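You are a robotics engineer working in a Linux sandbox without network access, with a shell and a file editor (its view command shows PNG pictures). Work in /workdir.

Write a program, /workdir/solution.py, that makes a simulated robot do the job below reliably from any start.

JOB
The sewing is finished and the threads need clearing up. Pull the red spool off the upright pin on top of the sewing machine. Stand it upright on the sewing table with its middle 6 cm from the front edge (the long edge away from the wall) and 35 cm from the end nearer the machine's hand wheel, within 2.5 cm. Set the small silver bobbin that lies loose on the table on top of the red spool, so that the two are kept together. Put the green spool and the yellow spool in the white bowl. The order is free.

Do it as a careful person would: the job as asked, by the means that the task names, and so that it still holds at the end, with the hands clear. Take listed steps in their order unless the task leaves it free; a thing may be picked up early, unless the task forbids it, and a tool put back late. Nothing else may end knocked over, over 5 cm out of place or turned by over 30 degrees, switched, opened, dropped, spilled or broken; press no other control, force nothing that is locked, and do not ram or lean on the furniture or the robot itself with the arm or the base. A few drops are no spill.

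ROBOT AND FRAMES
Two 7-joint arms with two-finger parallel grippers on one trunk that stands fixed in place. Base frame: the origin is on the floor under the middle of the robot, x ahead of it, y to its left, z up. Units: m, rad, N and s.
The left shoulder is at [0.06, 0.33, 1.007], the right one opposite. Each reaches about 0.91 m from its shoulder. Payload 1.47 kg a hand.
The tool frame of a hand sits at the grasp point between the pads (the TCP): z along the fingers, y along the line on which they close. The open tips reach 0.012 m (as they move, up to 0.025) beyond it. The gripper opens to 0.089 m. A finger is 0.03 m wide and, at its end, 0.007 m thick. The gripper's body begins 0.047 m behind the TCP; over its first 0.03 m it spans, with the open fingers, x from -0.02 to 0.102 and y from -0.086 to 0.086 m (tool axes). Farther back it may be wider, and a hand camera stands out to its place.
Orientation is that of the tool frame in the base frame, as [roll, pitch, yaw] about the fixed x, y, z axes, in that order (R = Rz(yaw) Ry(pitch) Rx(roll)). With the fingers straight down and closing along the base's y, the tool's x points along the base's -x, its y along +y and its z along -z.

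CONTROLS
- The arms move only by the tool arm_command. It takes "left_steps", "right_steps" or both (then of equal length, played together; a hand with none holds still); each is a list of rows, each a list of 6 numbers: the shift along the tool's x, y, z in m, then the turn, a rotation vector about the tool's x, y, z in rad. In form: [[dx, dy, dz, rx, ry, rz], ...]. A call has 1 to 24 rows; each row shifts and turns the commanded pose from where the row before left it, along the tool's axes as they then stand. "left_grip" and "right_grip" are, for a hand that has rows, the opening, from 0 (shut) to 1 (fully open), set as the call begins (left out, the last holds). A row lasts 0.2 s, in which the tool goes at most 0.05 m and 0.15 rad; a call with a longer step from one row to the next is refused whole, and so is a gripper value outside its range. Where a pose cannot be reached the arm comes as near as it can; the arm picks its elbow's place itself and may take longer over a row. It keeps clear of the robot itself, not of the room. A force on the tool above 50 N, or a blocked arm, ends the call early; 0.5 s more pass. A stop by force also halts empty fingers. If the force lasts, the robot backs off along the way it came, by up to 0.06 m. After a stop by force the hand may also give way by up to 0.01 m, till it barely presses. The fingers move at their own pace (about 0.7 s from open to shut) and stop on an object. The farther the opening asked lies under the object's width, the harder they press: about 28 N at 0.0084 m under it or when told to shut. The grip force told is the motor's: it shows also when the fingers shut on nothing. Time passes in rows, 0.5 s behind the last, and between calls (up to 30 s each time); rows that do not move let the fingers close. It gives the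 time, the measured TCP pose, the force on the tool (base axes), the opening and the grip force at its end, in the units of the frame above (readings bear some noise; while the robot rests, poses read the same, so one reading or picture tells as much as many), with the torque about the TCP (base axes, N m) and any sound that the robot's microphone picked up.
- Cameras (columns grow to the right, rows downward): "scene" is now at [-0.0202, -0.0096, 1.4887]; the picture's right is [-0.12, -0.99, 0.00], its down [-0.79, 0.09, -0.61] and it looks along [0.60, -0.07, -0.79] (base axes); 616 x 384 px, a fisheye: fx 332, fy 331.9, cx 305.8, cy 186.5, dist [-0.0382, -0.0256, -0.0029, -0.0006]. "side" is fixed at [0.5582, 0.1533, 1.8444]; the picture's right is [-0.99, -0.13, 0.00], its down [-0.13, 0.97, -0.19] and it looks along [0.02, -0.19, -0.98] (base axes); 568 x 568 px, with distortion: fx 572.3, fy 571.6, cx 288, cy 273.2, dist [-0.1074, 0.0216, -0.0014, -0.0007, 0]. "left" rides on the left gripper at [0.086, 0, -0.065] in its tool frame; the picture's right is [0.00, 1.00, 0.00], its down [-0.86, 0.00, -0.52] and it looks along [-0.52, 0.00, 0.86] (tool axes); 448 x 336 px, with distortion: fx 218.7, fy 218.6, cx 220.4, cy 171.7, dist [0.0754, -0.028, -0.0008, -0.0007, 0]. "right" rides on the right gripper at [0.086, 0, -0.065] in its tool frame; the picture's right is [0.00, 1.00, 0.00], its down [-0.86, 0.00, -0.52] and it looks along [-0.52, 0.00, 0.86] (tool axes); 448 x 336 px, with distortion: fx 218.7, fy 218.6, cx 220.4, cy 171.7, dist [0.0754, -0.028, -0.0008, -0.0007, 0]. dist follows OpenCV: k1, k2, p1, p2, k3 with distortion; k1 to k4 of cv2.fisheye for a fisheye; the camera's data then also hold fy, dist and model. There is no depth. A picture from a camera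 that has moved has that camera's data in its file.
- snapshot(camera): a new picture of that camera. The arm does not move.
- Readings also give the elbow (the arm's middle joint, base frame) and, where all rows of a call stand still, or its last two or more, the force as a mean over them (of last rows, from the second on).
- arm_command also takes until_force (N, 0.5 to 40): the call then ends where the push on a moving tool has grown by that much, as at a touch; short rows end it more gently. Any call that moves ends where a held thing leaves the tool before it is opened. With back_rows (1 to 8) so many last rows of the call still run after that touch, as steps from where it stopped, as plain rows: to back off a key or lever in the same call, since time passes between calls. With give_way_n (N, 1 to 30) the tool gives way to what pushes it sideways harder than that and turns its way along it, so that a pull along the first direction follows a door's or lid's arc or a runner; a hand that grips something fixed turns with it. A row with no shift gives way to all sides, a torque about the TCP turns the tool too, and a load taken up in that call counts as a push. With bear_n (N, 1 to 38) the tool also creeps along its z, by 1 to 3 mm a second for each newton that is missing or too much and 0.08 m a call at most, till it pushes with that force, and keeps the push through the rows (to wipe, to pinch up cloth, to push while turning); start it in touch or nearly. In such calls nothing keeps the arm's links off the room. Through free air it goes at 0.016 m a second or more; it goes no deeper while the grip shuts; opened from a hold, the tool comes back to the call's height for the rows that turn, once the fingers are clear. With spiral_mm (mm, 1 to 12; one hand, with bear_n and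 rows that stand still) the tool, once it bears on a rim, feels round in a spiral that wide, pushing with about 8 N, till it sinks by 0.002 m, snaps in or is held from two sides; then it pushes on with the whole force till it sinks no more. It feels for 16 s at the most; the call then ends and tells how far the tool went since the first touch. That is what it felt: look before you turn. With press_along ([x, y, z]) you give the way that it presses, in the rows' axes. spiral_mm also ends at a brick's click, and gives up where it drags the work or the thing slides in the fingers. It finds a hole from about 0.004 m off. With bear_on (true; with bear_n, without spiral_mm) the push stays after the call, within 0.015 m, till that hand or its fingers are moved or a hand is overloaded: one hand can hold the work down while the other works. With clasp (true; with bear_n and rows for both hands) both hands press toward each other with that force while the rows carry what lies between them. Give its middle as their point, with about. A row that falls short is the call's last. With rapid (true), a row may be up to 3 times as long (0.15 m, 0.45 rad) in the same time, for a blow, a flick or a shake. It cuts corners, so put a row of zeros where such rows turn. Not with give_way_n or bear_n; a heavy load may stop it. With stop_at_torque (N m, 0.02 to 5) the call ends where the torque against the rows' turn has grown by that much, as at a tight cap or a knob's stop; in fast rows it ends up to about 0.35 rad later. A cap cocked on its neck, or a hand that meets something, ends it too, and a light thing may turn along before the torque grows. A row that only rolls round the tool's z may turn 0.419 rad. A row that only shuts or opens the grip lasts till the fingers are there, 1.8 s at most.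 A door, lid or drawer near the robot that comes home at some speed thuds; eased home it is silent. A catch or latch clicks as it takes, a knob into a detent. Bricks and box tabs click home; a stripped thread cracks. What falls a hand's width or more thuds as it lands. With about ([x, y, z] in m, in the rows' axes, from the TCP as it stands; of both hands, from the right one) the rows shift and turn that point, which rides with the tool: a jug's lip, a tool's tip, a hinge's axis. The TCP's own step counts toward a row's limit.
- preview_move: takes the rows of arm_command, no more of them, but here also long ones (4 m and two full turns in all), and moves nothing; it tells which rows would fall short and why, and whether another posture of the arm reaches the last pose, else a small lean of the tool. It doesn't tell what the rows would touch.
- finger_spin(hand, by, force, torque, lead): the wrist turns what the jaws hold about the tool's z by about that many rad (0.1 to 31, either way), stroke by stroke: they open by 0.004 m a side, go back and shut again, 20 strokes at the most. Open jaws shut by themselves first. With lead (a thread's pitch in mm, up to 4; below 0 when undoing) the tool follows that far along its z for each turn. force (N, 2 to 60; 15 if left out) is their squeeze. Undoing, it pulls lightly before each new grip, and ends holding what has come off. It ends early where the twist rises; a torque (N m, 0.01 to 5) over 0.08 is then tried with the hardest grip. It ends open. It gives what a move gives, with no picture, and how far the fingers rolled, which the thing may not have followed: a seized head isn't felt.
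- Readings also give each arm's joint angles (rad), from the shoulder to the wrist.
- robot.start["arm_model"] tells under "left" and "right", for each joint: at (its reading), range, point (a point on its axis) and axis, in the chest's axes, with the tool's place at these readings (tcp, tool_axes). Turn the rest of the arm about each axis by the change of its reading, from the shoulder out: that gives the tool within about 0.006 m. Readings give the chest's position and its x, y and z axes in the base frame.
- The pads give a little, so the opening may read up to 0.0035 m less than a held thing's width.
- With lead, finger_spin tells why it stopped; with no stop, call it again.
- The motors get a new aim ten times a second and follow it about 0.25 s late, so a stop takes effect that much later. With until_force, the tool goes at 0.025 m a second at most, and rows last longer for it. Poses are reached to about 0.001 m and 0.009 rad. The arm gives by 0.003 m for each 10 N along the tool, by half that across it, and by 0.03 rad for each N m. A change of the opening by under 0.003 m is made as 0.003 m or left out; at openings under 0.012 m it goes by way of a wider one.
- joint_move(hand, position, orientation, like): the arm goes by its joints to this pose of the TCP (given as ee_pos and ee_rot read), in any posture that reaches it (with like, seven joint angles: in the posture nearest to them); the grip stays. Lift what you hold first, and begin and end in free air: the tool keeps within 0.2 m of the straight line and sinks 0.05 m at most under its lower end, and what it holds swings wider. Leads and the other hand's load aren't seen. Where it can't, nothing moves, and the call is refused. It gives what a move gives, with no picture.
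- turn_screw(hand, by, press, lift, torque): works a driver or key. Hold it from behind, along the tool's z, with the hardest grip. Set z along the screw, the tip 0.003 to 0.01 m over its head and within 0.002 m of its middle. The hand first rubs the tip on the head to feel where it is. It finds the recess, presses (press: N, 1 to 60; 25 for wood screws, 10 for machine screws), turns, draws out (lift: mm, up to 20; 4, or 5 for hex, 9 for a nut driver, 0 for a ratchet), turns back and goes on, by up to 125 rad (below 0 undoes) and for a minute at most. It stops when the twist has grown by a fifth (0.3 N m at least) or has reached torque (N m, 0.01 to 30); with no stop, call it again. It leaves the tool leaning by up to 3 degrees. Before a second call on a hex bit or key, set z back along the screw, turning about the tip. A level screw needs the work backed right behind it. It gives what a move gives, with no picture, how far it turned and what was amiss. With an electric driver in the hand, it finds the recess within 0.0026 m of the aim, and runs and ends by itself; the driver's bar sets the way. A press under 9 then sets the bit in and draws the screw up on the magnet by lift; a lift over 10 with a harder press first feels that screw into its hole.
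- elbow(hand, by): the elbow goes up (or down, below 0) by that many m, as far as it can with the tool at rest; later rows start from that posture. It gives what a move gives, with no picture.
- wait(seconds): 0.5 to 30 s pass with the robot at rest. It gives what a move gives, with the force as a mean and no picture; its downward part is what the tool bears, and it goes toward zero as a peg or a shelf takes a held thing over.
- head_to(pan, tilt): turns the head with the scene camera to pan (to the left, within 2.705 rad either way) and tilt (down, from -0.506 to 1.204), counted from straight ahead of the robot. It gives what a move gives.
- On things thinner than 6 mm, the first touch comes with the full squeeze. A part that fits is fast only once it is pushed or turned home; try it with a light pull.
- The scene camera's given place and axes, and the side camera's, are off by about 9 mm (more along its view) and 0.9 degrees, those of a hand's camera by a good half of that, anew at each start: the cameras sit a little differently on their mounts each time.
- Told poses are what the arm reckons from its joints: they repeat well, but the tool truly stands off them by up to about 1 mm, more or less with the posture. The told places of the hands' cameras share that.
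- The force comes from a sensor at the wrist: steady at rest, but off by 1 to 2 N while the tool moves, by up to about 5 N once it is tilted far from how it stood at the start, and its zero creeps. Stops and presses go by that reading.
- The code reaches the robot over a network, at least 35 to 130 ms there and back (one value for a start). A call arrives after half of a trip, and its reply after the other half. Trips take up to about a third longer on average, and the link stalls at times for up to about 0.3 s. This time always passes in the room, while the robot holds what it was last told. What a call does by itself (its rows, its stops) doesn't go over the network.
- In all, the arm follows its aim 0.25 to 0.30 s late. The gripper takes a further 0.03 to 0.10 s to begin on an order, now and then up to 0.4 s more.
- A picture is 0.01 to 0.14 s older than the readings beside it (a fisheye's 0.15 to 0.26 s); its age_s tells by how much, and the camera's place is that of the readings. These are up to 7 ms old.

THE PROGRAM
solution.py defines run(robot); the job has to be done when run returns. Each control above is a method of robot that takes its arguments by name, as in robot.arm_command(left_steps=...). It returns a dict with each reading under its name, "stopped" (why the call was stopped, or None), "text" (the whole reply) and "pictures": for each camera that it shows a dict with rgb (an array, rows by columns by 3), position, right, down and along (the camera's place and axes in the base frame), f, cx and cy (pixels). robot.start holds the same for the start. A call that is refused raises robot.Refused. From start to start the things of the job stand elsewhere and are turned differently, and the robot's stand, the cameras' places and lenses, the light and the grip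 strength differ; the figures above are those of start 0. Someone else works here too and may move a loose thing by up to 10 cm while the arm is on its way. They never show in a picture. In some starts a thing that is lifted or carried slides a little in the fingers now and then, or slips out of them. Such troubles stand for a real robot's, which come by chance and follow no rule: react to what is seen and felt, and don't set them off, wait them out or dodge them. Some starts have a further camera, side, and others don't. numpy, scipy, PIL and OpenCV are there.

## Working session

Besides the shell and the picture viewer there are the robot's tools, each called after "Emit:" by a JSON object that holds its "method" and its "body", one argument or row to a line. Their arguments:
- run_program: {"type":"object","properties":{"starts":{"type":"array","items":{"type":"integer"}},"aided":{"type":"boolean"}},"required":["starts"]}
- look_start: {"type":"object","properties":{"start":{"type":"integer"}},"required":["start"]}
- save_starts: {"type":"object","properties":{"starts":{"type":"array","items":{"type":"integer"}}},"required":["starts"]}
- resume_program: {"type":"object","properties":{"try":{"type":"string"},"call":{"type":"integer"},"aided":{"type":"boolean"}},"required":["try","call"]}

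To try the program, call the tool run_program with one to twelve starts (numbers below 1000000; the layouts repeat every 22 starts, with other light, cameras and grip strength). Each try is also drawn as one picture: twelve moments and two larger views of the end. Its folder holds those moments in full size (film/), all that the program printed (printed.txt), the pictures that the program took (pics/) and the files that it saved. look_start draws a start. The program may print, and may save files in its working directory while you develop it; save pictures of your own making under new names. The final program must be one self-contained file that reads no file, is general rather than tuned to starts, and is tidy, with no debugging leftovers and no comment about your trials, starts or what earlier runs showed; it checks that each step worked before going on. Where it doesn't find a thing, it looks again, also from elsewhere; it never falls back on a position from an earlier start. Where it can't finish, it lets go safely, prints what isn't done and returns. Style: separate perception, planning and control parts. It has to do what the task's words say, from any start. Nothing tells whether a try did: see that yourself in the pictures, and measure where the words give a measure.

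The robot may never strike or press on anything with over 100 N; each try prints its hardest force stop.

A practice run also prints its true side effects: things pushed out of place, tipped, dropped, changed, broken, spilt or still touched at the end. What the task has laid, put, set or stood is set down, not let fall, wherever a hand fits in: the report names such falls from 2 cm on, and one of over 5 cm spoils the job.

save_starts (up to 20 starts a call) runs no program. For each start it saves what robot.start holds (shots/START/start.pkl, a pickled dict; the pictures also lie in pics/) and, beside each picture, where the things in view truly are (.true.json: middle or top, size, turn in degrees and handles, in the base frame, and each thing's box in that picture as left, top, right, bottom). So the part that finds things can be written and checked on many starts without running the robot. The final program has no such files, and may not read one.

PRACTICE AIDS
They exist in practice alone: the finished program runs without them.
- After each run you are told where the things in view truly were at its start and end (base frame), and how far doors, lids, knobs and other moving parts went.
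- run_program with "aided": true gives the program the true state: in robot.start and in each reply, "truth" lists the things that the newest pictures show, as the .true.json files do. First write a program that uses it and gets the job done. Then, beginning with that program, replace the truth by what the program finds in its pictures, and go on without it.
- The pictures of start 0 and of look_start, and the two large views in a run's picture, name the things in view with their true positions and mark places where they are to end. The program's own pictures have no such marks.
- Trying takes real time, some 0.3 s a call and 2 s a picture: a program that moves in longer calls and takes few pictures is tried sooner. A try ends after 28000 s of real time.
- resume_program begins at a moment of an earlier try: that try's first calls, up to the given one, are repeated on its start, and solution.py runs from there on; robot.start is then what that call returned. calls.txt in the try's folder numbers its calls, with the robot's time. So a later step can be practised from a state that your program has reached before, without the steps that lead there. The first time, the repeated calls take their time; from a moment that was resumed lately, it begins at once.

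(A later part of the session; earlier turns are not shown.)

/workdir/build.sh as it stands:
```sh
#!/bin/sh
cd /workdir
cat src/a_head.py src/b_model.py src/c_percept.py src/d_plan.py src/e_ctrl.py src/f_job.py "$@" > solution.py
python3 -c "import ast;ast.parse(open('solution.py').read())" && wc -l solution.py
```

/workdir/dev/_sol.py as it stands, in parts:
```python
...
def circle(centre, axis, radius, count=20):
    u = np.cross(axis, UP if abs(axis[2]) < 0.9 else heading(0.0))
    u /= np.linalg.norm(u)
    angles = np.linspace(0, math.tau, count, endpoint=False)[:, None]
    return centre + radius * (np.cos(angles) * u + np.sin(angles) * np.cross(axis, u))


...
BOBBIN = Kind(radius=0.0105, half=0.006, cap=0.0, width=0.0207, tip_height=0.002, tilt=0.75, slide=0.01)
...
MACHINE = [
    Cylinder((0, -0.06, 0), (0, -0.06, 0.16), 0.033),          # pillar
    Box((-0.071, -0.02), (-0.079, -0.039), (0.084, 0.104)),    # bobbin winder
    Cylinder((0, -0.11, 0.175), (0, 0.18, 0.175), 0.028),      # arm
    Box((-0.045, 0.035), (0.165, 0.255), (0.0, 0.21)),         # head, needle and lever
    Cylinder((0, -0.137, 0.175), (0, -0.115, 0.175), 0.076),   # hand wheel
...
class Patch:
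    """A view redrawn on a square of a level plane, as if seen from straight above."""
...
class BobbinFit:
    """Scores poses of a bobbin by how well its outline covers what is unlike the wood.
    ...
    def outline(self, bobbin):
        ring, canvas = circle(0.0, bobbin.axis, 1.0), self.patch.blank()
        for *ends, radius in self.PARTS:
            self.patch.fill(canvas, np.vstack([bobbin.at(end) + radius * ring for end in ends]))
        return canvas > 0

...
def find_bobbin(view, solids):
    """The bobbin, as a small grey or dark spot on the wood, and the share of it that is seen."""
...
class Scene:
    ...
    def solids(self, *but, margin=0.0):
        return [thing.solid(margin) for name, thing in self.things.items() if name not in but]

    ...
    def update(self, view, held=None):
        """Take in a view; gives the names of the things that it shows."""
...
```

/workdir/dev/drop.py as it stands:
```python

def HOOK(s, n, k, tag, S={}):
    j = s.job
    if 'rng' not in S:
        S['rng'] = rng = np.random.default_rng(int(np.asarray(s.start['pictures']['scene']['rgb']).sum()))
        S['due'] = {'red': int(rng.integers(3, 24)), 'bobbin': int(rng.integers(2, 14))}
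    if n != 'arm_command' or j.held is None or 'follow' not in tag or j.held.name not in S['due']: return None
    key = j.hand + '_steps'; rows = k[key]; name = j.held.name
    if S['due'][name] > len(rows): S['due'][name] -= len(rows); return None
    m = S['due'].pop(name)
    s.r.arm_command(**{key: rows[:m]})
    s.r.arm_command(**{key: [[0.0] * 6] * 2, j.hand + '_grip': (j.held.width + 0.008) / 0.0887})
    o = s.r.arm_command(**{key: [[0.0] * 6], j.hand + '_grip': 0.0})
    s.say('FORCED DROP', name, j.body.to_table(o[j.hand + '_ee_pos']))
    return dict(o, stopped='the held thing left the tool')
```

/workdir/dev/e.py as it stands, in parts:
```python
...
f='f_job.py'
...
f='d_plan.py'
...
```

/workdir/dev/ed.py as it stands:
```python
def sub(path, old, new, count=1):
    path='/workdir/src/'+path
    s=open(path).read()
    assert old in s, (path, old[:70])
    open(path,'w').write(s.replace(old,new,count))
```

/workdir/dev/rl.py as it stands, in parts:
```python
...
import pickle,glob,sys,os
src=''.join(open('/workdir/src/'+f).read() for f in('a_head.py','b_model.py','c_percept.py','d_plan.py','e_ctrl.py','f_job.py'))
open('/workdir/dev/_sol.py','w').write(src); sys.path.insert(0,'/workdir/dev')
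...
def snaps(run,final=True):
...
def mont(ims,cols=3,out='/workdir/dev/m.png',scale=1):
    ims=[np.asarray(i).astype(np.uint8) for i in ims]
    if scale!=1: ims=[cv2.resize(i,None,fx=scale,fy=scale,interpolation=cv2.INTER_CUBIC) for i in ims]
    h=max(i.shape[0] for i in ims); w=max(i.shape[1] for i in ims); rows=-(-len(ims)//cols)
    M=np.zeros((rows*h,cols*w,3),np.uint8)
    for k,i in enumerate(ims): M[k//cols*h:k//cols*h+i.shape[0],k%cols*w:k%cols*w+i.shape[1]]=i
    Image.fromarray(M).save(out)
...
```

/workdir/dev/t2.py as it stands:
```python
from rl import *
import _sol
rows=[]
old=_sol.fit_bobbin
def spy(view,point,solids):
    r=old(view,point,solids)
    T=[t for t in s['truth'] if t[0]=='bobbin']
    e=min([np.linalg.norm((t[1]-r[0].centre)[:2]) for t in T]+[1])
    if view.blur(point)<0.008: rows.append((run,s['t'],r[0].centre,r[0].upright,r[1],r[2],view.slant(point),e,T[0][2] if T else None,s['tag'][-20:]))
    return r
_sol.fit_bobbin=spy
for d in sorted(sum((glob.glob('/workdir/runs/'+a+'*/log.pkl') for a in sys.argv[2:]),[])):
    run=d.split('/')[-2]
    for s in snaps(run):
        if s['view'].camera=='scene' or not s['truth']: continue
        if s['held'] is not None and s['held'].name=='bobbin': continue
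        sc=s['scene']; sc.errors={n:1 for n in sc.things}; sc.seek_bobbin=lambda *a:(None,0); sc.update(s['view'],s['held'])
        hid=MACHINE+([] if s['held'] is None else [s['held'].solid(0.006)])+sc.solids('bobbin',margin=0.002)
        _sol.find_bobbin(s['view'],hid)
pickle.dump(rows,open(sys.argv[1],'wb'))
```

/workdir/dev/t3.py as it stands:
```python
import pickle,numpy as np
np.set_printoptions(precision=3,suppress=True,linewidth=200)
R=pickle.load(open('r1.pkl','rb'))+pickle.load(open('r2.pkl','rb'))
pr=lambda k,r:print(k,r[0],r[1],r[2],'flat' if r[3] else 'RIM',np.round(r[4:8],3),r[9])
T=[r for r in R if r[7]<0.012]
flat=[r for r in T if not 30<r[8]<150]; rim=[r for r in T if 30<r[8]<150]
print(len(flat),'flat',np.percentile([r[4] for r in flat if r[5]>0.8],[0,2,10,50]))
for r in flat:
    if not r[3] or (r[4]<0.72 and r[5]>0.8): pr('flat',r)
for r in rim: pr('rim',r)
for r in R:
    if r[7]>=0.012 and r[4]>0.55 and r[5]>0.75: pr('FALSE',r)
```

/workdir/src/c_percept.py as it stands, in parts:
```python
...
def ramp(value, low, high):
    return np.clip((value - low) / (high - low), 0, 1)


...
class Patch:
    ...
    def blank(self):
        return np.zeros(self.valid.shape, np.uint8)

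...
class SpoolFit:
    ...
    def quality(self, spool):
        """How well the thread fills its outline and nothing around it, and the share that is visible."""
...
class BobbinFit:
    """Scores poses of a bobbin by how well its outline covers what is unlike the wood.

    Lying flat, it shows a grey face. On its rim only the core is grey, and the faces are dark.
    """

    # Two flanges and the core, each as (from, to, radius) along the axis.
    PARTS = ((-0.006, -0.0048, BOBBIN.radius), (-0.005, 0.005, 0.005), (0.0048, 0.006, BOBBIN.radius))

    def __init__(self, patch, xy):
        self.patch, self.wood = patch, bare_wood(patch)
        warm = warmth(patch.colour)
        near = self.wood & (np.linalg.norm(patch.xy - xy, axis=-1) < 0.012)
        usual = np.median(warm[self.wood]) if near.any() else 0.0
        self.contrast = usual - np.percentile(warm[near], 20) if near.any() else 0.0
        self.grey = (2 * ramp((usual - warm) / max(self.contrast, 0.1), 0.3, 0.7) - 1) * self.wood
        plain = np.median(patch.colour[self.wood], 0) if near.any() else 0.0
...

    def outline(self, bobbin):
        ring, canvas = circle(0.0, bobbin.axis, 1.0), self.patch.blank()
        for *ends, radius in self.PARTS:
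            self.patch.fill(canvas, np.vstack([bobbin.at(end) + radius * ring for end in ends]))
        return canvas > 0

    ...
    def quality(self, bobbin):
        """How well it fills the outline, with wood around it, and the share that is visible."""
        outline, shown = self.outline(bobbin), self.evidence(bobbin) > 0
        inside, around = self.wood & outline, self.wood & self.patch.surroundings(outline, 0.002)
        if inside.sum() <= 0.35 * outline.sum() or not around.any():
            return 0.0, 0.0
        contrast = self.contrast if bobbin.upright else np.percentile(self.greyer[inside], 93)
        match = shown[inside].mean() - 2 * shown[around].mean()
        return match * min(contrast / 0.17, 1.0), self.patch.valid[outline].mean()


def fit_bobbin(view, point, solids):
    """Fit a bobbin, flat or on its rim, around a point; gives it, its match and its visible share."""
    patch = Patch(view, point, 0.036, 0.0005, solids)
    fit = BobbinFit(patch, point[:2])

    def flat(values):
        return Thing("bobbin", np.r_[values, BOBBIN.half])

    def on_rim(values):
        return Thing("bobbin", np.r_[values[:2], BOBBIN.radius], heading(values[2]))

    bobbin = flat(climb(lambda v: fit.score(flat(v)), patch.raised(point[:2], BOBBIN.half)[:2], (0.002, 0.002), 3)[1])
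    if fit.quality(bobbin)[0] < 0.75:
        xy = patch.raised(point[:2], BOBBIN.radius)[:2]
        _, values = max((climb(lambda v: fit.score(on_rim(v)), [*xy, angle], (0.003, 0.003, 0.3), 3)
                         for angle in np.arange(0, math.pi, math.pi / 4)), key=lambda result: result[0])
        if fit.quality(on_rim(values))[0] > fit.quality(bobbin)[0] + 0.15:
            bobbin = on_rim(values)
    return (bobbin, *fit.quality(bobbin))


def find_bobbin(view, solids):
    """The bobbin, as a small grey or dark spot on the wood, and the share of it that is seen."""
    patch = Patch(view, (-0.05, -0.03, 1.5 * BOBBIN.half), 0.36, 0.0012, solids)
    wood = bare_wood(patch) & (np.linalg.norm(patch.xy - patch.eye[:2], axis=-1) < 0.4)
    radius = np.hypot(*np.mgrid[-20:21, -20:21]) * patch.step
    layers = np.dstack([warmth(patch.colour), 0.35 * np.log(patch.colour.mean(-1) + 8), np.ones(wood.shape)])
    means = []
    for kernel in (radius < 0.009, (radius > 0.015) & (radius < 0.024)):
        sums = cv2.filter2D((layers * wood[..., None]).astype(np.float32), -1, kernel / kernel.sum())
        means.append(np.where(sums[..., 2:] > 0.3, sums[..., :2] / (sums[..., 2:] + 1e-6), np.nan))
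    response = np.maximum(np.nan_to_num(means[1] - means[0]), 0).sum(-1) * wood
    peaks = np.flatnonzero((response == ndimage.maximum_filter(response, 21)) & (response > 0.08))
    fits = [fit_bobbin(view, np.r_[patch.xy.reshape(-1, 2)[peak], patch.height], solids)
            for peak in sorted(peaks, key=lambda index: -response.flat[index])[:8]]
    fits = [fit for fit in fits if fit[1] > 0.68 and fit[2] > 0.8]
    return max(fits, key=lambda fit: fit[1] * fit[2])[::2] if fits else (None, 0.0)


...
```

View /workdir/dev/m.png

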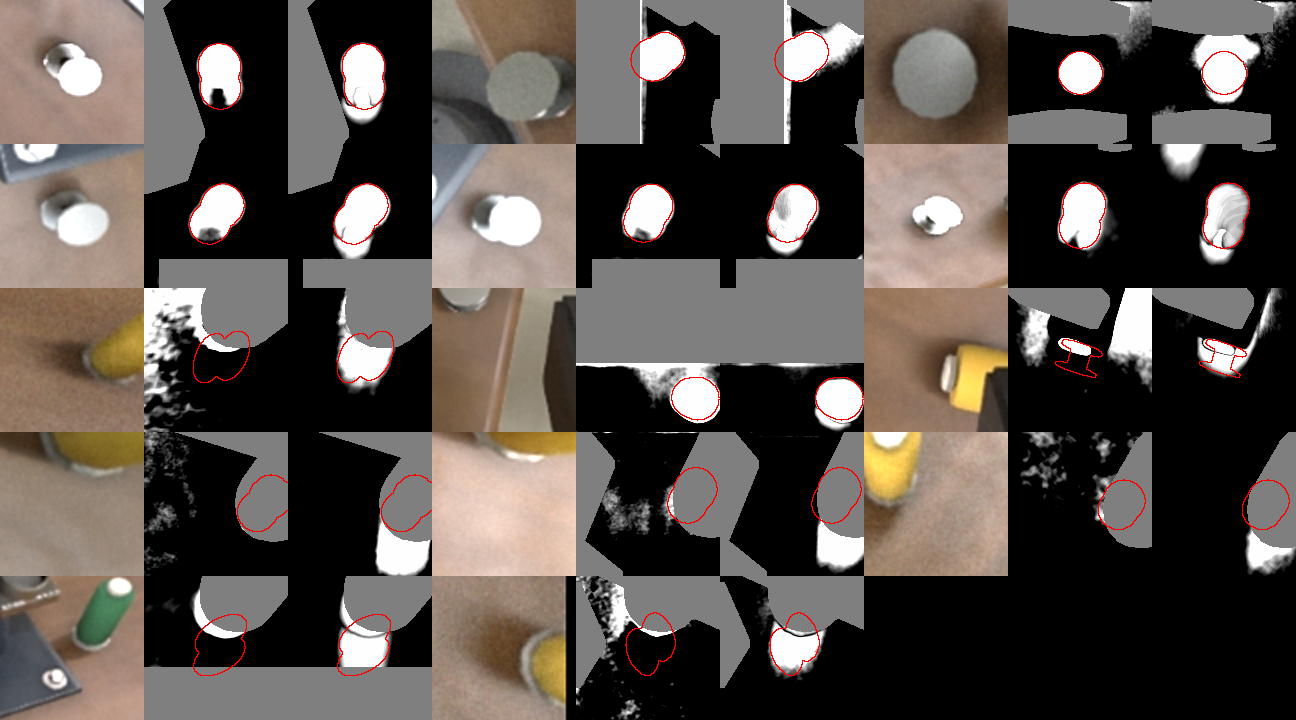

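```bash
cd /workdir/dev && cat > t1.py <<'E'
from rl import *
import _sol
old=_sol.fit_bobbin; ims=[]
def spy(v,p,hid):
    b=old(v,p,hid)
    if b[1]>0.6:
        pa=Patch(v,p,0.036,0.0005,hid); f=BobbinFit(pa,p[:2])
        o=f.outline(b[0]).astype(np.uint8); e=(o-cv2.erode(o,None))>0
        def show(l): 
            im=np.dstack([(l+1)*127]*3); im[e]=(255,0,0); return im
        ims.extend([pa.colour*1.5,show(f.grey),show(f.unlike)]); print(r,p,b[0].centre,b[1:],f.contrast)
    return b
_sol.fit_bobbin=spy
for r,t in[('008_start1007',99.8),('008_start1008',57.3),('011_start1011',17.4)]:
    for s in snaps(r):
        if abs(s['t']-t)<0.06: break
    v=s['view']; sc=s['scene']; sc.errors={n:1 for n in sc.things}; sc.seek_bobbin=lambda *a:(None,0); sc.update(v,s['held'])
    _sol.find_bobbin(v,MACHINE+sc.solids('bobbin',margin=0.002))
mont([np.clip(i,0,255) for i in ims],6,scale=1.4)
E
python3 t1.py
```

```text
008_start1007 [-0.042 -0.149  0.009] [-0.061 -0.174  0.006] (np.float64(0.6685396893795851), np.float64(0.9486682808716707)) -0.18507448
008_start1008 [ 0.002 -0.308  0.009] [-0.023 -0.326  0.006] (np.float64(0.7948305205041267), np.float64(1.0)) -0.14700973
011_start1011 [-0.027 -0.265  0.009] [-0.027 -0.266  0.006] (np.float64(0.9782945736434109), np.float64(1.0)) 0.30744576
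011_start1011 [-0.086 -0.269  0.009] [-0.108 -0.291  0.006] (np.float64(0.8784897880514926), np.float64(1.0)) -0.19585341
```

View /workdir/dev/m.png

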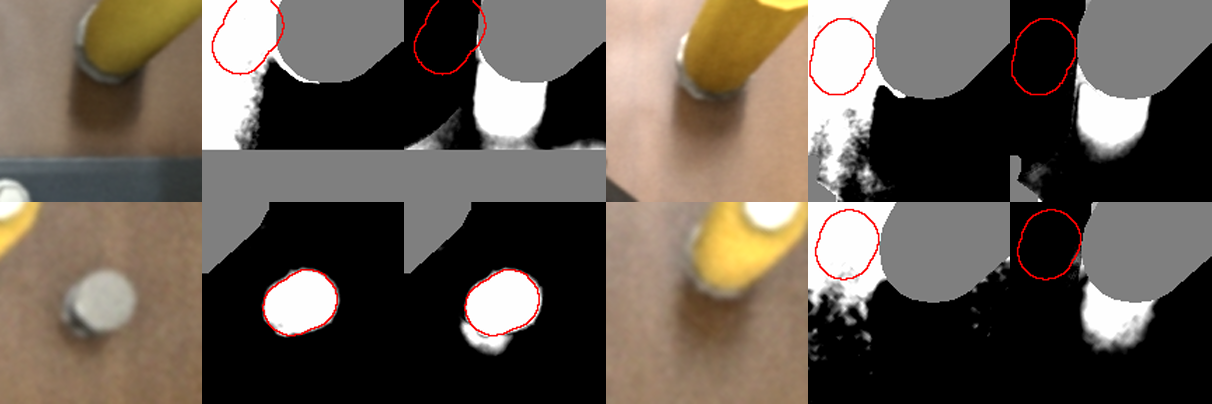

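```bash
cd /workdir/dev && cat > e.py <<'E'
from ed import sub
f='c_percept.py'
sub(f,'''    PARTS = ((-0.006, -0.0048, BOBBIN.radius), (-0.005, 0.005, 0.005), (0.0048, 0.006, BOBBIN.radius))
''','''    CORE = (-0.005, 0.005, 0.005)
    PARTS = ((-0.006, -0.0048, BOBBIN.radius), CORE, (0.0048, 0.006, BOBBIN.radius))
''')
sub(f,'''    def outline(self, bobbin):
        ring, canvas = circle(0.0, bobbin.axis, 1.0), self.patch.blank()
        for *ends, radius in self.PARTS:''','''    def outline(self, bobbin, parts=PARTS):
        ring, canvas = circle(0.0, bobbin.axis, 1.0), self.patch.blank()
        for *ends, radius in parts:''')
sub(f,'''        contrast = self.contrast if bobbin.upright else np.percentile(self.greyer[inside], 93)
        match = shown[inside].mean() - 2 * shown[around].mean()
        return match * min(contrast / 0.17, 1.0), self.patch.valid[outline].mean()
''','''        match, visible = shown[inside].mean() - 2 * shown[around].mean(), self.patch.valid[outline].mean()
        if bobbin.upright:
            return match * ramp(self.contrast, 0, 0.17), visible
        core = np.percentile(self.greyer[self.outline(bobbin, [self.CORE])], 85)
        return match * ramp(core, 0.03, 0.12) * ramp(visible, 0.5, 0.9), visible
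''')
sub(f,'''def fit_bobbin(view, point, solids):''','''def fit_bobbin(view, point, solids, centred=False):''')
sub(f,'''            bobbin = on_rim(values)
    return (bobbin, *fit.quality(bobbin))
''','''            bobbin = on_rim(values)
    if not centred and np.linalg.norm((bobbin.centre - point)[:2]) > 0.003 and fit.quality(bobbin)[0] > 0.2:
        return fit_bobbin(view, bobbin.centre, solids, centred=True)
    return (bobbin, *fit.quality(bobbin))
''')
sub(f,'''0.35 * np.log(patch.colour.mean(-1) + 8)''','''0.5 * np.log(patch.colour.mean(-1) + 8)''')
sub(f,'''    response = np.maximum(np.nan_to_num(means[1] - means[0]), 0).sum(-1) * wood
    peaks = np.flatnonzero((response == ndimage.maximum_filter(response, 21)) & (response > 0.08))
    fits = [fit_bobbin(view, np.r_[patch.xy.reshape(-1, 2)[peak], patch.height], solids)
            for peak in sorted(peaks, key=lambda index: -response.flat[index])[:8]]
    fits = [fit for fit in fits if fit[1] > 0.68 and fit[2] > 0.8]
    return max(fits, key=lambda fit: fit[1] * fit[2])[::2] if fits else (None, 0.0)
''','''    for response in np.nan_to_num(means[1] - means[0]).transpose(2, 0, 1) * wood:
        peaks = np.flatnonzero((response == ndimage.maximum_filter(response, 21)) & (response > 0.08))
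        fits = [fit_bobbin(view, np.r_[patch.xy.reshape(-1, 2)[peak], patch.height], solids)
                for peak in sorted(peaks, key=lambda index: -response.flat[index])[:5]]
        fits = [fit for fit in fits if fit[1] > 0.68 and fit[2] > 0.8]
        if fits:
            return max(fits, key=lambda fit: fit[1] * fit[2])[::2]
    return None, 0.0
''')
E
python3 e.py
sed -i 's/^def spy(view,point,solids):/def spy(view,point,solids,centred=False):\n    if centred: return old(view,point,solids,True)/' t2.py
time (python3 t2.py r1.pkl 007 008 & python3 t2.py r2.pkl 012 011_start1011 011_start1012; wait); python3 t3.py
```

```text
234 flat [-0.025  0.832  0.89   0.952]
flat 007_start1000 71.2 [-0.135 -0.081  0.011] RIM [0.936 0.361 0.697 0.008] place/look
flat 007_start1000 117.1 [-0.133 -0.082  0.011] RIM [0.865 1.    0.769 0.006] place/check_on/look
flat 008_start1002 52.6 [-0.229 -0.173  0.011] RIM [0.538 1.    0.706 0.008] pick/check_on/look
flat 008_start1004 18.6 [-0.047 -0.339  0.011] RIM [0.93  0.544 0.621 0.009] use/survey
flat 008_start1007 40.1 [-0.228 -0.236  0.011] RIM [0.933 0.51  0.258 0.001] pick/check_on/look
flat 008_start1009 167.6 [-0.084 -0.328  0.006] flat [0.342 1.    0.194 0.001] pick/check_on/look
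flat 012_start1013 325.2 [-0.18  -0.162  0.011] RIM [-0.025  1.     0.154  0.01 ] pick/check_on/look
rim 012_start1010 261.5 [ 0.012 -0.273  0.011] RIM [0.864 0.91  0.265 0.002] recover/look
rim 012_start1010 266.9 [ 0.012 -0.273  0.011] RIM [0.895 1.    0.528 0.002] search/look
rim 012_start1010 269.1 [ 0.012 -0.273  0.011] RIM [0.37  0.664 0.843 0.003] search/look
rim 012_start1010 269.1 [ 0.012 -0.272  0.011] RIM [0.38  0.669 0.82  0.003] search/look
rim 012_start1010 272.7 [ 0.011 -0.274  0.011] RIM [0.901 1.    0.669 0.001] search/look
rim 012_start1010 285.2 [ 0.011 -0.278  0.011] RIM [0.826 1.    0.823 0.003] pick/check_on/look
rim 012_start1010 294.5 [ 0.011 -0.274  0.011] RIM [0.904 1.    0.459 0.002] pick/check_on/look
rim 012_start1010 297.5 [ 0.012 -0.273  0.011] RIM [0.901 1.    0.553 0.002] search/look
rim 012_start1010 299.8 [ 0.012 -0.272  0.011] RIM [0.45  0.7   0.841 0.003] search/look
rim 012_start1010 299.8 [ 0.012 -0.272  0.011] RIM [0.461 0.704 0.815 0.003] search/look
rim 012_start1010 303.4 [ 0.011 -0.275  0.011] RIM [0.871 1.    0.647 0.001] search/look
rim 012_start1010 305.8 [ 0.012 -0.274  0.011] RIM [0.868 1.    0.256 0.002] search/look
rim 012_start1010 337.9 [ 0.012 -0.273  0.011] RIM [0.901 1.    0.548 0.002] inspect/search/look
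rim 012_start1010 340.2 [ 0.012 -0.273  0.011] RIM [0.385 0.67  0.843 0.003] inspect/search/look
rim 012_start1010 340.2 [ 0.012 -0.272  0.011] RIM [0.4   0.675 0.817 0.003] inspect/search/look
rim 012_start1010 343.1 [ 0.011 -0.276  0.011] RIM [0.904 1.    0.639 0.001] inspect/search/look
rim 012_start1010 345.7 [ 0.011 -0.274  0.011] RIM [0.852 1.    0.257 0.001] inspect/search/look
FALSE 007_start1000 23.9 [ 0.015 -0.306  0.011] RIM [0.687 0.77  0.678 0.264] use/survey
FALSE 007_start1001 22.7 [-0.037 -0.207  0.011] RIM [0.813 0.826 0.764 0.111] use/survey
FALSE 008_start1004 157.4 [-0.067 -0.369  0.011] RIM [0.72  0.997 0.094 0.033] pick/check_on/look
FALSE 008_start1006 139.2 [-0.159 -0.125  0.011] RIM [0.71  1.    0.181 0.085] recover/look
FALSE 008_start1007 72.1 [-0.061 -0.174  0.006] flat [0.624 0.971 0.511 0.178] elease/check_on/look
FALSE 008_start1007 99.8 [-0.061 -0.174  0.006] flat [0.669 0.949 0.637 0.178] pick/check_on/look
FALSE 008_start1008 57.3 [-0.023 -0.326  0.006] flat [0.795 1.    0.544 0.086] pick/check_on/look
FALSE 011_start1012 269.8 [-0.009 -0.246  0.006] flat [0.564 0.884 0.652 0.109] pick/check_on/look
FALSE 012_start1010 49.9 [-0.112 -0.191  0.006] flat [0.623 0.791 0.158 0.174] pick/check_on/look
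FALSE 012_start1010 201.6 [-0.22   0.132  0.011] RIM [0.591 0.788 0.975 0.495] recover/look
FALSE 012_start1011 22.1 [-0.127  0.084  0.006] flat [0.573 0.826 0.747 0.362] use/survey
FALSE 012_start1011 287.4 [-0.184  0.014  0.006] flat [0.587 0.782 0.745 0.318] search/look
FALSE 012_start1017 67.0 [-0.053 -0.138  0.011] RIM [0.614 0.819 0.839 0.208] ose_grasp/use/surveyTraceback (most recent call last):
  File "/workdir/dev/t2.py", line 20, in <module>
    _sol.find_bobbin(s['view'],hid)
    ~~~~~~~~~~~~~~~~^^^^^^^^^^^^^^^
  File "/workdir/dev/_sol.py", line 818, in find_bobbin
    fits = [fit_bobbin(view, np.r_[patch.xy.reshape(-1, 2)[peak], patch.height], solids)
            ~~~~~~~~~~^^^^^^^^^^^^^^^^^^^^^^^^^^^^^^^^^^^^^^^^^^^^^^^^^^^^^^^^^^^^^^^^^^
  File "/workdir/dev/t2.py", line 7, in spy
    r=old(view,point,solids)
  File "/workdir/dev/_sol.py", line 802, in fit_bobbin
    return fit_bobbin(view, bobbin.centre, solids, centred=True)
  File "/workdir/dev/t2.py", line 6, in spy
    if centred: return old(view,point,solids,True)
                       ~~~^^^^^^^^^^^^^^^^^^^^^^^^
  File "/workdir/dev/_sol.py", line 799, in fit_bobbin
    if fit.quality(on_rim(values))[0] > fit.quality(bobbin)[0] + 0.15:
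       ~~~~~~~~~~~^^^^^^^^^^^^^^^^
  File "/workdir/dev/_sol.py", line 779, in quality
    core = np.percentile(self.greyer[self.outline(bobbin, [self.CORE])], 85)
    return _quantile_unchecked(
        a, q, axis, out, overwrite_input, method, keepdims, weights)
    return _ureduce(a,
                    func=_quantile_ureduce_func,
    ...<5 lines>...
                    overwrite_input=overwrite_input,
                    method=method)
    r = func(a, **kwargs)
    result = _quantile(arr,
                       quantiles=q,
    ...<2 lines>...
                       out=out,
                       weights=wgt)
    slices_having_nans = np.isnan(arr[-1, ...])
                                  ~~~^^^^^^^^^
IndexError: index -1 is out of bounds for axis 0 with size 0

real	2m52.723s
user	4m26.467s
sys	0m7.792s
```

```bash
cd /workdir/dev && cat > e.py <<'E'
from ed import sub
f='c_percept.py'
sub(f,'''        core = np.percentile(self.greyer[self.outline(bobbin, [self.CORE])], 85)
        return match * ramp(core, 0.03, 0.12) * ramp(visible, 0.5, 0.9), visible
''','''        core = self.outline(bobbin, [self.CORE])
        grey_core = (core & (self.greyer > 0.08)).sum() / max(core.sum(), 1)
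        return match * ramp(grey_core, 0.1, 0.35) * ramp(visible, 0.7, 0.95), visible
''')
E
python3 e.py; rm r1.pkl r2.pkl
time (python3 t2.py r1.pkl 007 008 & python3 t2.py r2.pkl 012 011_start1011 011_start1012; wait); python3 t3.py
```

```text
241 flat [-0.025  0.841  0.89   0.953]
flat 012_start1013 325.2 [-0.18  -0.162  0.011] RIM [-0.025  1.     0.154  0.01 ] pick/check_on/look
rim 012_start1010 261.5 [ 0.012 -0.273  0.011] RIM [0.726 0.91  0.265 0.002] recover/look
rim 012_start1010 266.9 [ 0.012 -0.273  0.011] RIM [0.895 1.    0.528 0.002] search/look
rim 012_start1010 272.7 [ 0.011 -0.274  0.011] RIM [0.901 1.    0.669 0.001] search/look
rim 012_start1010 285.2 [ 0.011 -0.278  0.011] RIM [0.826 1.    0.823 0.003] pick/check_on/look
rim 012_start1010 294.5 [ 0.011 -0.274  0.011] RIM [0.808 1.    0.459 0.002] pick/check_on/look
rim 012_start1010 297.5 [ 0.012 -0.273  0.011] RIM [0.901 1.    0.553 0.002] search/look
rim 012_start1010 303.4 [ 0.011 -0.275  0.011] RIM [0.871 1.    0.647 0.001] search/look
rim 012_start1010 305.8 [ 0.012 -0.274  0.011] RIM [0.868 1.    0.256 0.002] search/look
rim 012_start1010 337.9 [ 0.012 -0.273  0.011] RIM [0.901 1.    0.548 0.002] inspect/search/look
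rim 012_start1010 343.1 [ 0.011 -0.276  0.011] RIM [0.904 1.    0.639 0.001] inspect/search/look
rim 012_start1010 345.7 [ 0.011 -0.274  0.011] RIM [0.852 1.    0.257 0.001] inspect/search/look
FALSE 008_start1006 304.7 [-0.186  0.216  0.006] flat [0.558 0.77  0.865 0.263] elease/check_on/look
FALSE 011_start1012 269.8 [-0.009 -0.246  0.006] flat [0.564 0.884 0.652 0.109] pick/check_on/look
FALSE 012_start1010 49.9 [-0.112 -0.191  0.006] flat [0.623 0.791 0.158 0.174] pick/check_on/look
FALSE 012_start1011 22.1 [-0.127  0.084  0.006] flat [0.573 0.826 0.747 0.362] use/survey
FALSE 012_start1011 287.4 [-0.184  0.014  0.006] flat [0.587 0.782 0.745 0.318] search/look
real	2m37.940s
user	4m53.605s
sys	0m7.738s
```

```bash
cd /workdir && ./build.sh dev/wrap.py dev/drop.py
```

```text
1920 solution.py
```

Emit:
{"method": "run_program", "body": {
  "starts": [1010,1011,1017,1018,1019],
  "aided": true
}}

```text
start 1010: the program ran to its end; ended at 445 s after 391 calls; force stops 0; side effects: none; picture: runs/013_start1010/film.png
truly, at the start (base frame, m): thread spool middle [0.765, 0.06, 0.991], turned 0.0 degrees; sewing table middle [0.765, 0.17, 0.378], turned -90.0 degrees; bobbin middle [0.79, -0.237, 0.766], turned 4.0 degrees; thread spool middle [0.668, -0.103, 0.783], turned -88.0 degrees; batter bowl middle [0.591, 0.261, 0.794], turned -46.0 degrees; thread spool middle [0.705, -0.263, 0.783], turned -16.0 degrees
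truly, at the end (base frame, m): thread spool middle [0.575, 0.038, 0.783], turned 137.0 degrees; sewing table middle [0.765, 0.17, 0.378], turned -90.0 degrees; bobbin middle [0.575, 0.038, 0.813], turned -47.0 degrees; thread spool middle [0.603, 0.273, 0.804], turned -60.0 degrees; batter bowl middle [0.591, 0.261, 0.794], turned -46.0 degrees; thread spool middle [0.58, 0.249, 0.802], turned 19.0 degrees; cloth patch middle [0.668, 0.528, 0.761], its own corners [[0.587, 0.609, 0.761], [0.588, 0.451, 0.761], [0.745, 0.449, 0.763], [0.744, 0.607, 0.761]], 100% lying open
truly, parts that move: top do key slides from 0 (shut) to 7 (open) mm: -0 at the start, -0 to -0 on the way, -0 at the end; high si key slides from 0 (shut) to 7 (open) mm: -0 at the start, -0 to -0 on the way, -0 at the end; sewing machine wheel turns from 0 (shut) to 360 (open) degrees: 0 at the start, 0 to 0 on the way, 0 at the end; upper right sewing drawer slides from 0 (shut) to 281 (open) mm: 0 at the start, 0 to 0 on the way, 0 at the end; bottom right notions cabinet drawer slides from 0 (shut) to 125 (open) mm: 0 at the start, 0 to 0 on the way, 0 at the end; third right notions cabinet drawer slides from 0 (shut) to 125 (open) mm: 0 at the start, 0 to 0 on the way, 0 at the end; bottom third notions cabinet drawer slides from 0 (shut) to 125 (open) mm: 0 at the start, 0 to 0 on the way, 0 at the end; second right notions cabinet drawer slides from 0 (shut) to 125 (open) mm: 0 at the start, 0 to 0 on the way, 0 at the end
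Starting over: the load slipped out of the right hand.
Starting over: the load slipped out of the right hand.
Done.

start 1011: the program ran to its end; ended at 411 s after 341 calls; force stops 0; side effects: none; picture: runs/013_start1011/film.png
truly, at the start (base frame, m): thread spool middle [0.765, 0.01, 0.991], turned 0.0 degrees; sewing table middle [0.765, 0.12, 0.378], turned -90.0 degrees; bobbin middle [0.739, -0.255, 0.766], turned -119.0 degrees; thread spool middle [0.637, -0.092, 0.783], turned -15.0 degrees; batter bowl middle [0.596, 0.12, 0.794], turned -110.0 degrees; thread spool middle [0.689, -0.278, 0.783], turned -111.0 degrees; top do key middle [0.684, 0.665, 0.915], slid to -0.0 (shut 0.0, open 0.007); high si key middle [0.684, 0.69, 0.915], slid to -0.0 (shut 0.0, open 0.007); high la key middle [0.684, 0.715, 0.915], slid to -0.0 (shut 0.0, open 0.007); high sol key middle [0.684, 0.74, 0.915], slid to -0.0 (shut 0.0, open 0.007); high fa key middle [0.684, 0.765, 0.915], slid to -0.0 (shut 0.0, open 0.007); high mi key middle [0.684, 0.79, 0.915], slid to -0.0 (shut 0.0, open 0.007); high la sharp key middle [0.74, 0.702, 0.92], slid to -0.0 (shut 0.0, open 0.007); high re key middle [0.684, 0.815, 0.915], slid to -0.0 (shut 0.0, open 0.007); high sol sharp key middle [0.74, 0.727, 0.92], slid to -0.0 (shut 0.0, open 0.007); high fa sharp key middle [0.74, 0.752, 0.92], slid to -0.0 (shut 0.0, open 0.007)
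truly, at the end (base frame, m): thread spool middle [0.579, -0.02, 0.783], turned -41.0 degrees; sewing table middle [0.765, 0.12, 0.378], turned -90.0 degrees; bobbin middle [0.579, -0.021, 0.813], turned -94.0 degrees; thread spool middle [0.608, 0.131, 0.802], turned -8.0 degrees; batter bowl middle [0.596, 0.12, 0.794], turned -109.0 degrees; thread spool middle [0.584, 0.109, 0.802], turned -87.0 degrees; cloth patch middle [0.668, 0.478, 0.761], its own corners [[0.587, 0.559, 0.761], [0.588, 0.401, 0.761], [0.745, 0.399, 0.763], [0.744, 0.557, 0.761]], 100% lying open
truly, parts that move: top do key slides from 0 (shut) to 7 (open) mm: -0 at the start, -0 to -0 on the way, -0 at the end; high si key slides from 0 (shut) to 7 (open) mm: -0 at the start, -0 to -0 on the way, -0 at the end; high la key slides from 0 (shut) to 7 (open) mm: -0 at the start, -0 to -0 on the way, -0 at the end; high sol key slides from 0 (shut) to 7 (open) mm: -0 at the start, -0 to -0 on the way, -0 at the end; high fa key slides from 0 (shut) to 7 (open) mm: -0 at the start, -0 to -0 on the way, -0 at the end; high mi key slides from 0 (shut) to 7 (open) mm: -0 at the start, -0 to -0 on the way, -0 at the end; high la sharp key slides from 0 (shut) to 7 (open) mm: -0 at the start, -0 to -0 on the way, -0 at the end; high re key slides from 0 (shut) to 7 (open) mm: -0 at the start, -0 to -0 on the way, -0 at the end
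Starting over: the load slipped out of the right hand.
Starting over: the fingers met something on their way to the red spool.
Starting over: the fingers met something on their way to the red spool.
Starting over: the fingers met something on their way to the red spool.
Starting over: the fingers met something on their way to the red spool.
Starting over: the load slipped out of the right hand.
Done.

start 1017: the program ran to its end; ended at 363 s after 284 calls; force stops 0; side effects: spool was dropped, not set down; thread spool was let fall 11 cm into its place; picture: runs/013_start1017/film.png
truly, at the start (base frame, m): thread spool middle [0.765, 0.11, 0.991], turned 0.0 degrees; sewing table middle [0.765, 0.22, 0.378], turned -90.0 degrees; bobbin middle [0.746, -0.232, 0.766], turned -44.0 degrees; thread spool middle [0.723, -0.058, 0.783], turned -45.0 degrees; batter bowl middle [0.597, 0.253, 0.794], turned 41.0 degrees; thread spool middle [0.546, 0.011, 0.783], turned -15.0 degrees
truly, at the end (base frame, m): thread spool middle [0.595, 0.093, 0.783], turned 61.0 degrees; sewing table middle [0.765, 0.22, 0.378], turned -90.0 degrees; bobbin middle [0.595, 0.092, 0.813], turned -16.0 degrees; thread spool middle [0.579, 0.255, 0.805], turned -54.0 degrees; batter bowl middle [0.597, 0.253, 0.794], turned 41.0 degrees; thread spool middle [0.614, 0.25, 0.802], turned 10.0 degrees; cloth patch middle [0.668, 0.578, 0.761], its own corners [[0.587, 0.659, 0.761], [0.588, 0.501, 0.761], [0.745, 0.499, 0.763], [0.744, 0.657, 0.761]], 100% lying open; presser foot lever middle [0.782, 0.328, 0.822], slid to 0.0 (shut 0.0, open 0.02)
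truly, parts that move: presser foot lever slides from 0 (shut) to 20 (open) mm: 0 at the start, 0 to 0 on the way, 0 at the end; sewing machine wheel turns from 0 (shut) to 360 (open) degrees: 0 at the start, 0 to 0 on the way, 0 at the end; upper right sewing drawer slides from 0 (shut) to 281 (open) mm: 0 at the start, 0 to 0 on the way, 0 at the end; bottom right notions cabinet drawer slides from 0 (shut) to 125 (open) mm: 0 at the start, 0 to 0 on the way, 0 at the end; third right notions cabinet drawer slides from 0 (shut) to 125 (open) mm: 0 at the start, 0 to 0 on the way, 0 at the end; bottom third notions cabinet drawer slides from 0 (shut) to 125 (open) mm: 0 at the start, 0 to 0 on the way, 0 at the end; lower right sewing drawer slides from 0 (shut) to 281 (open) mm: 0 at the start, 0 to 0 on the way, 0 at the end; needle bar slides from 0 (shut) to 21 (open) mm: 0 at the start, 0 to 0 on the way, 0 at the end
Starting over: the load slipped out of the right hand.
Starting over: the load slipped out of the right hand.
Done.

start 1018: the program ran to its end; ended at 271 s after 233 calls; force stops 0; side effects: none; picture: runs/013_start1018/film.png
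truly, at the start (base frame, m): thread spool middle [0.815, 0.01, 0.991], turned 0.0 degrees; sewing table middle [0.815, 0.12, 0.378], turned -90.0 degrees; bobbin middle [0.749, -0.338, 0.766], turned -133.0 degrees; thread spool middle [0.667, -0.098, 0.783], turned -141.0 degrees; batter bowl middle [0.65, 0.156, 0.794], turned -123.0 degrees; thread spool middle [0.783, -0.203, 0.783], turned 77.0 degrees
truly, at the end (base frame, m): thread spool middle [0.635, -0.009, 0.783], turned 1.0 degrees; sewing table middle [0.815, 0.12, 0.378], turned -90.0 degrees; bobbin middle [0.634, -0.009, 0.813], turned -17.0 degrees; thread spool middle [0.666, 0.165, 0.802], turned -118.0 degrees; batter bowl middle [0.65, 0.156, 0.794], turned -123.0 degrees; thread spool middle [0.639, 0.146, 0.802], turned 121.0 degrees; top do key middle [0.734, 0.665, 0.915], slid to -0.0 (shut 0.0, open 0.007); cloth patch middle [0.718, 0.478, 0.761], its own corners [[0.637, 0.559, 0.761], [0.638, 0.401, 0.761], [0.795, 0.399, 0.763], [0.794, 0.557, 0.761]], 100% lying open; high si key middle [0.734, 0.69, 0.915], slid to -0.0 (shut 0.0, open 0.007)
truly, parts that move: top do key slides from 0 (shut) to 7 (open) mm: -0 at the start, -0 to -0 on the way, -0 at the end; high si key slides from 0 (shut) to 7 (open) mm: -0 at the start, -0 to -0 on the way, -0 at the end; sewing machine wheel turns from 0 (shut) to 360 (open) degrees: 0 at the start, 0 to 0 on the way, 0 at the end; upper right sewing drawer slides from 0 (shut) to 281 (open) mm: 0 at the start, 0 to 0 on the way, 0 at the end; bottom right notions cabinet drawer slides from 0 (shut) to 125 (open) mm: 0 at the start, 0 to 0 on the way, 0 at the end; third right notions cabinet drawer slides from 0 (shut) to 125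 (open) mm: 0 at the start, 0 to 0 on the way, 0 at the end; lower right sewing drawer slides from 0 (shut) to 281 (open) mm: 0 at the start, 0 to 0 on the way, 0 at the end; presser foot lever slides from 0 (shut) to 20 (open) mm: 0 at the start, 0 to 0 on the way, 0 at the end
Starting over: the load slipped out of the right hand.
Starting over: the load slipped out of the right hand.
Done.

start 1019: the program ran to its end; ended at 272 s after 224 calls; force stops 0; side effects: none; picture: runs/013_start1019/film.png
truly, at the start (base frame, m): thread spool middle [0.765, 0.06, 0.991], turned 0.0 degrees; sewing table middle [0.765, 0.17, 0.378], turned -90.0 degrees; bobbin middle [0.587, 0.091, 0.766], turned 85.0 degrees; thread spool middle [0.654, -0.131, 0.783], turned -148.0 degrees; batter bowl middle [0.61, 0.2, 0.794], turned 0.0 degrees; thread spool middle [0.688, -0.279, 0.783], turned 117.0 degrees
truly, at the end (base frame, m): thread spool middle [0.585, 0.039, 0.783], turned 38.0 degrees; sewing table middle [0.765, 0.17, 0.378], turned -90.0 degrees; bobbin middle [0.586, 0.039, 0.813], turned 54.0 degrees; thread spool middle [0.623, 0.213, 0.802], turned -123.0 degrees; batter bowl middle [0.61, 0.2, 0.794], turned 0.0 degrees; thread spool middle [0.598, 0.189, 0.802], turned 146.0 degrees; cloth patch middle [0.668, 0.528, 0.761], its own corners [[0.587, 0.609, 0.761], [0.588, 0.451, 0.761], [0.745, 0.449, 0.763], [0.744, 0.607, 0.761]], 100% lying open
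truly, parts that move: top do key slides from 0 (shut) to 7 (open) mm: -0 at the start, -0 to -0 on the way, -0 at the end; sewing machine wheel turns from 0 (shut) to 360 (open) degrees: 0 at the start, 0 to 0 on the way, 0 at the end; upper right sewing drawer slides from 0 (shut) to 281 (open) mm: 0 at the start, 0 to 0 on the way, 0 at the end; bottom right notions cabinet drawer slides from 0 (shut) to 125 (open) mm: 0 at the start, 0 to 0 on the way, 0 at the end; third right notions cabinet drawer slides from 0 (shut) to 125 (open) mm: 0 at the start, 0 to 0 on the way, 0 at the end; bottom third notions cabinet drawer slides from 0 (shut) to 125 (open) mm: 0 at the start, 0 to 0 on the way, 0 at the end; lower right sewing drawer slides from 0 (shut) to 281 (open) mm: 0 at the start, 0 to 0 on the way, 0 at the end; presser foot lever slides from 0 (shut) to 20 (open) mm: 0 at the start, 0 to 0 on the way, 0 at the end
Starting over: the load slipped out of the right hand.
Starting over: the load slipped out of the right hand.
Done.
```

```bash
cd /workdir && f() { awk -v a=$2 -v b=$3 '$1>a && $1<b' runs/013_start$1/trace.txt | cut -c1-170 | sed 's/array//g;s/np.float64//g' | grep -v "use/survey\|  route"; }; echo == 1017; f 1017 195 300; echo == 1011; f 1011 150 300
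```

```text
== 1017
 201.1 right pick/check_on/look red(1,1) cpu 0.1
 204.6 PLACE [-0.189 -0.028  0.041] [39. 72.] 0.0 held [-0.013  0.     0.017] cpu 0.1
 206.7 FORCED DROP red [-0.097 -0.012  0.147]
 211.4    STOP place/go/follow the held thing left the tool
 215.6 right recover/look bow(2,-1) red:FORGOT cpu 0.4
 221.6 scene recover/overview bow(2,-1) gre(-1,-1) red[-0.129  0.005  0.024](2,1) cpu 0.2
 221.6 RECOVERED
 221.6 GRASP red ('right', ([-0.134,  0.002,  0.047]), ([38., 40.]), (0.01)) cpu 0.7
 228.2 right pick/check_on/look bow(2,-1) gre(-1,-1) yel(0,1) red[-0.132  0.007  0.014][ 0.971 -0.24   0.   ](4,-1) cpu 0.3
 238.5 GRASP red ('left', ([-0.132,  0.007,  0.03 ]), ([-14.,  16.]), (2.2)) cpu 1.1
 243.5 left pick/check_on/look yel(0,1) red[-0.132  0.008  0.014][-0.957  0.289  0.   ](5,-2) cpu 0.2
 253.9 GRASP red ('right', ([-0.143,  0.004,  0.024]), ([18., 72.]), (3.05)) cpu 2.1
 259.8 right pick/check_on/look yel(0,1) red[-0.129  0.004  0.014][-0.971  0.24   0.   ](1,2) cpu 0.3
 264.8    STOP pick stopped in row 12 (right hand): the force on the tool changed by as much as was asked; the commanded pose now lies on th
 265.9    STOP pick stopped in row 1 (right hand): the force on the tool changed by as much as was asked; the commanded pose now lies on the
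 265.9 right pick/check_on/look red(1,2) cpu 0.2
 269.2 PLACE [-0.174 -0.015  0.042] [39. -4.] 2.96 held [-0.006  0.     0.016] cpu 0.1
 273.2 right place/look red:FORGOT cpu 0.1
 273.2 PLACE [-0.174 -0.015  0.042] [39. -4.] 2.96 held [-0.006  0.     0.016] cpu 0.1
 280.7 DOWN 0.0104
 283.7 right place/release/check_on/look red[-0.169 -0.018  0.024](-1,0) cpu 0.1
 289.2 scene overview bow(2,-1) gre(-1,-1) red(-1,0) cpu 0.2
 289.2 GRASP bobbin ('right', ([-0.025, -0.343,  0.031]), ([ 8., 40.]), (0.48)) cpu 0.4
 295.0 right pick/check_on/look bob(0,1) cpu 0.1
 299.6 right pick/check_on/look bob(0,1) cpu 0.1
== 1011
 155.8 scene recover/overview bow(-4,0) gre(-3,1) yel(-2,1) red(0,1) cpu 0.2
 155.8 RECOVERED
 155.8 GRASP red ('right', ([-0.15 , -0.01 ,  0.024]), ([17., 72.]), (3.0)) cpu 1.6
 163.9 right pick/check_on/look bow(-4,0) gre(-3,1) yel(-2,1) red(-3,1) cpu 0.4
 168.4    STOP pick stopped in row 13 (right hand): the force on the tool changed by as much as was asked; the commanded pose now lies on th
 169.6    STOP pick stopped in row 2 (right hand): the force on the tool changed by as much as was asked; the commanded pose now lies on the
 182.2 scene recover/overview bow(-4,0) gre(-3,1) yel(-2,1) red(-3,1) cpu 0.3
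 182.2 RECOVERED
 182.2 GRASP red ('right', ([-0.147, -0.011,  0.024]), ([17., 72.]), (3.05)) cpu 1.6
 189.8 right pick/check_on/look bow(-4,0) yel(-2,1) red(-3,1) cpu 0.4
 194.6    STOP pick stopped in row 13 (right hand): the force on the tool changed by as much as was asked; the commanded pose now lies on th
 195.5    STOP pick stopped in row 1 (right hand): the force on the tool changed by as much as was asked; the commanded pose now lies on the
 208.4 scene recover/overview bow(-4,0) gre(-3,1) yel(-2,1) red(-3,1) cpu 0.2
 208.4 RECOVERED
 208.4 GRASP red ('right', ([-0.134, -0.014,  0.024]), ([34., 72.]), (2.93)) cpu 2.1
 215.8 right pick/check_on/look gre(-3,1) yel(-2,1) red(-2,2) cpu 0.3
 220.3    STOP pick stopped in row 12 (right hand): the force on the tool changed by as much as was asked; the commanded pose now lies on th
 221.3    STOP pick stopped in row 1 (right hand): the force on the tool changed by as much as was asked; the commanded pose now lies on the
 226.4 scene recover/overview bow(-4,0) gre(-3,1) yel(-2,1) red(-2,2) cpu 0.2
 226.4 RECOVERED
 226.4 GRASP red ('right', ([-0.134, -0.015,  0.024]), ([36., 72.]), (2.94)) cpu 1.8
 233.4 right pick/check_on/look gre(-3,1) yel(-2,1) red(-3,1) cpu 0.3
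 239.4    STOP pick stopped in row 13 (right hand): the force on the tool changed by as much as was asked; the commanded pose now lies on th
 240.5    STOP pick stopped in row 2 (right hand): the force on the tool changed by as much as was asked; the commanded pose now lies on the
 245.6 scene recover/overview bow(-4,0) gre(-3,1) yel(-2,1) red(-3,1) cpu 0.2
 245.6 RECOVERED
 273.6 GRASP red ('left', ([-0.147, -0.011,  0.024]), ([17., 72.]), (4.65)) cpu 4.1
 273.6 GRASP red None cpu 0.7
 288.4 GRASP red ('right', ([-0.149, -0.011,  0.028]), ([33., 56.]), (2.91)) cpu 10.1
 292.5 right pick/check_on/look bow(-1,1) gre(-1,-1) yel(-2,0) red[-0.125 -0.008  0.014][-1.  0.  0.](-2,2) cpu 0.3
```

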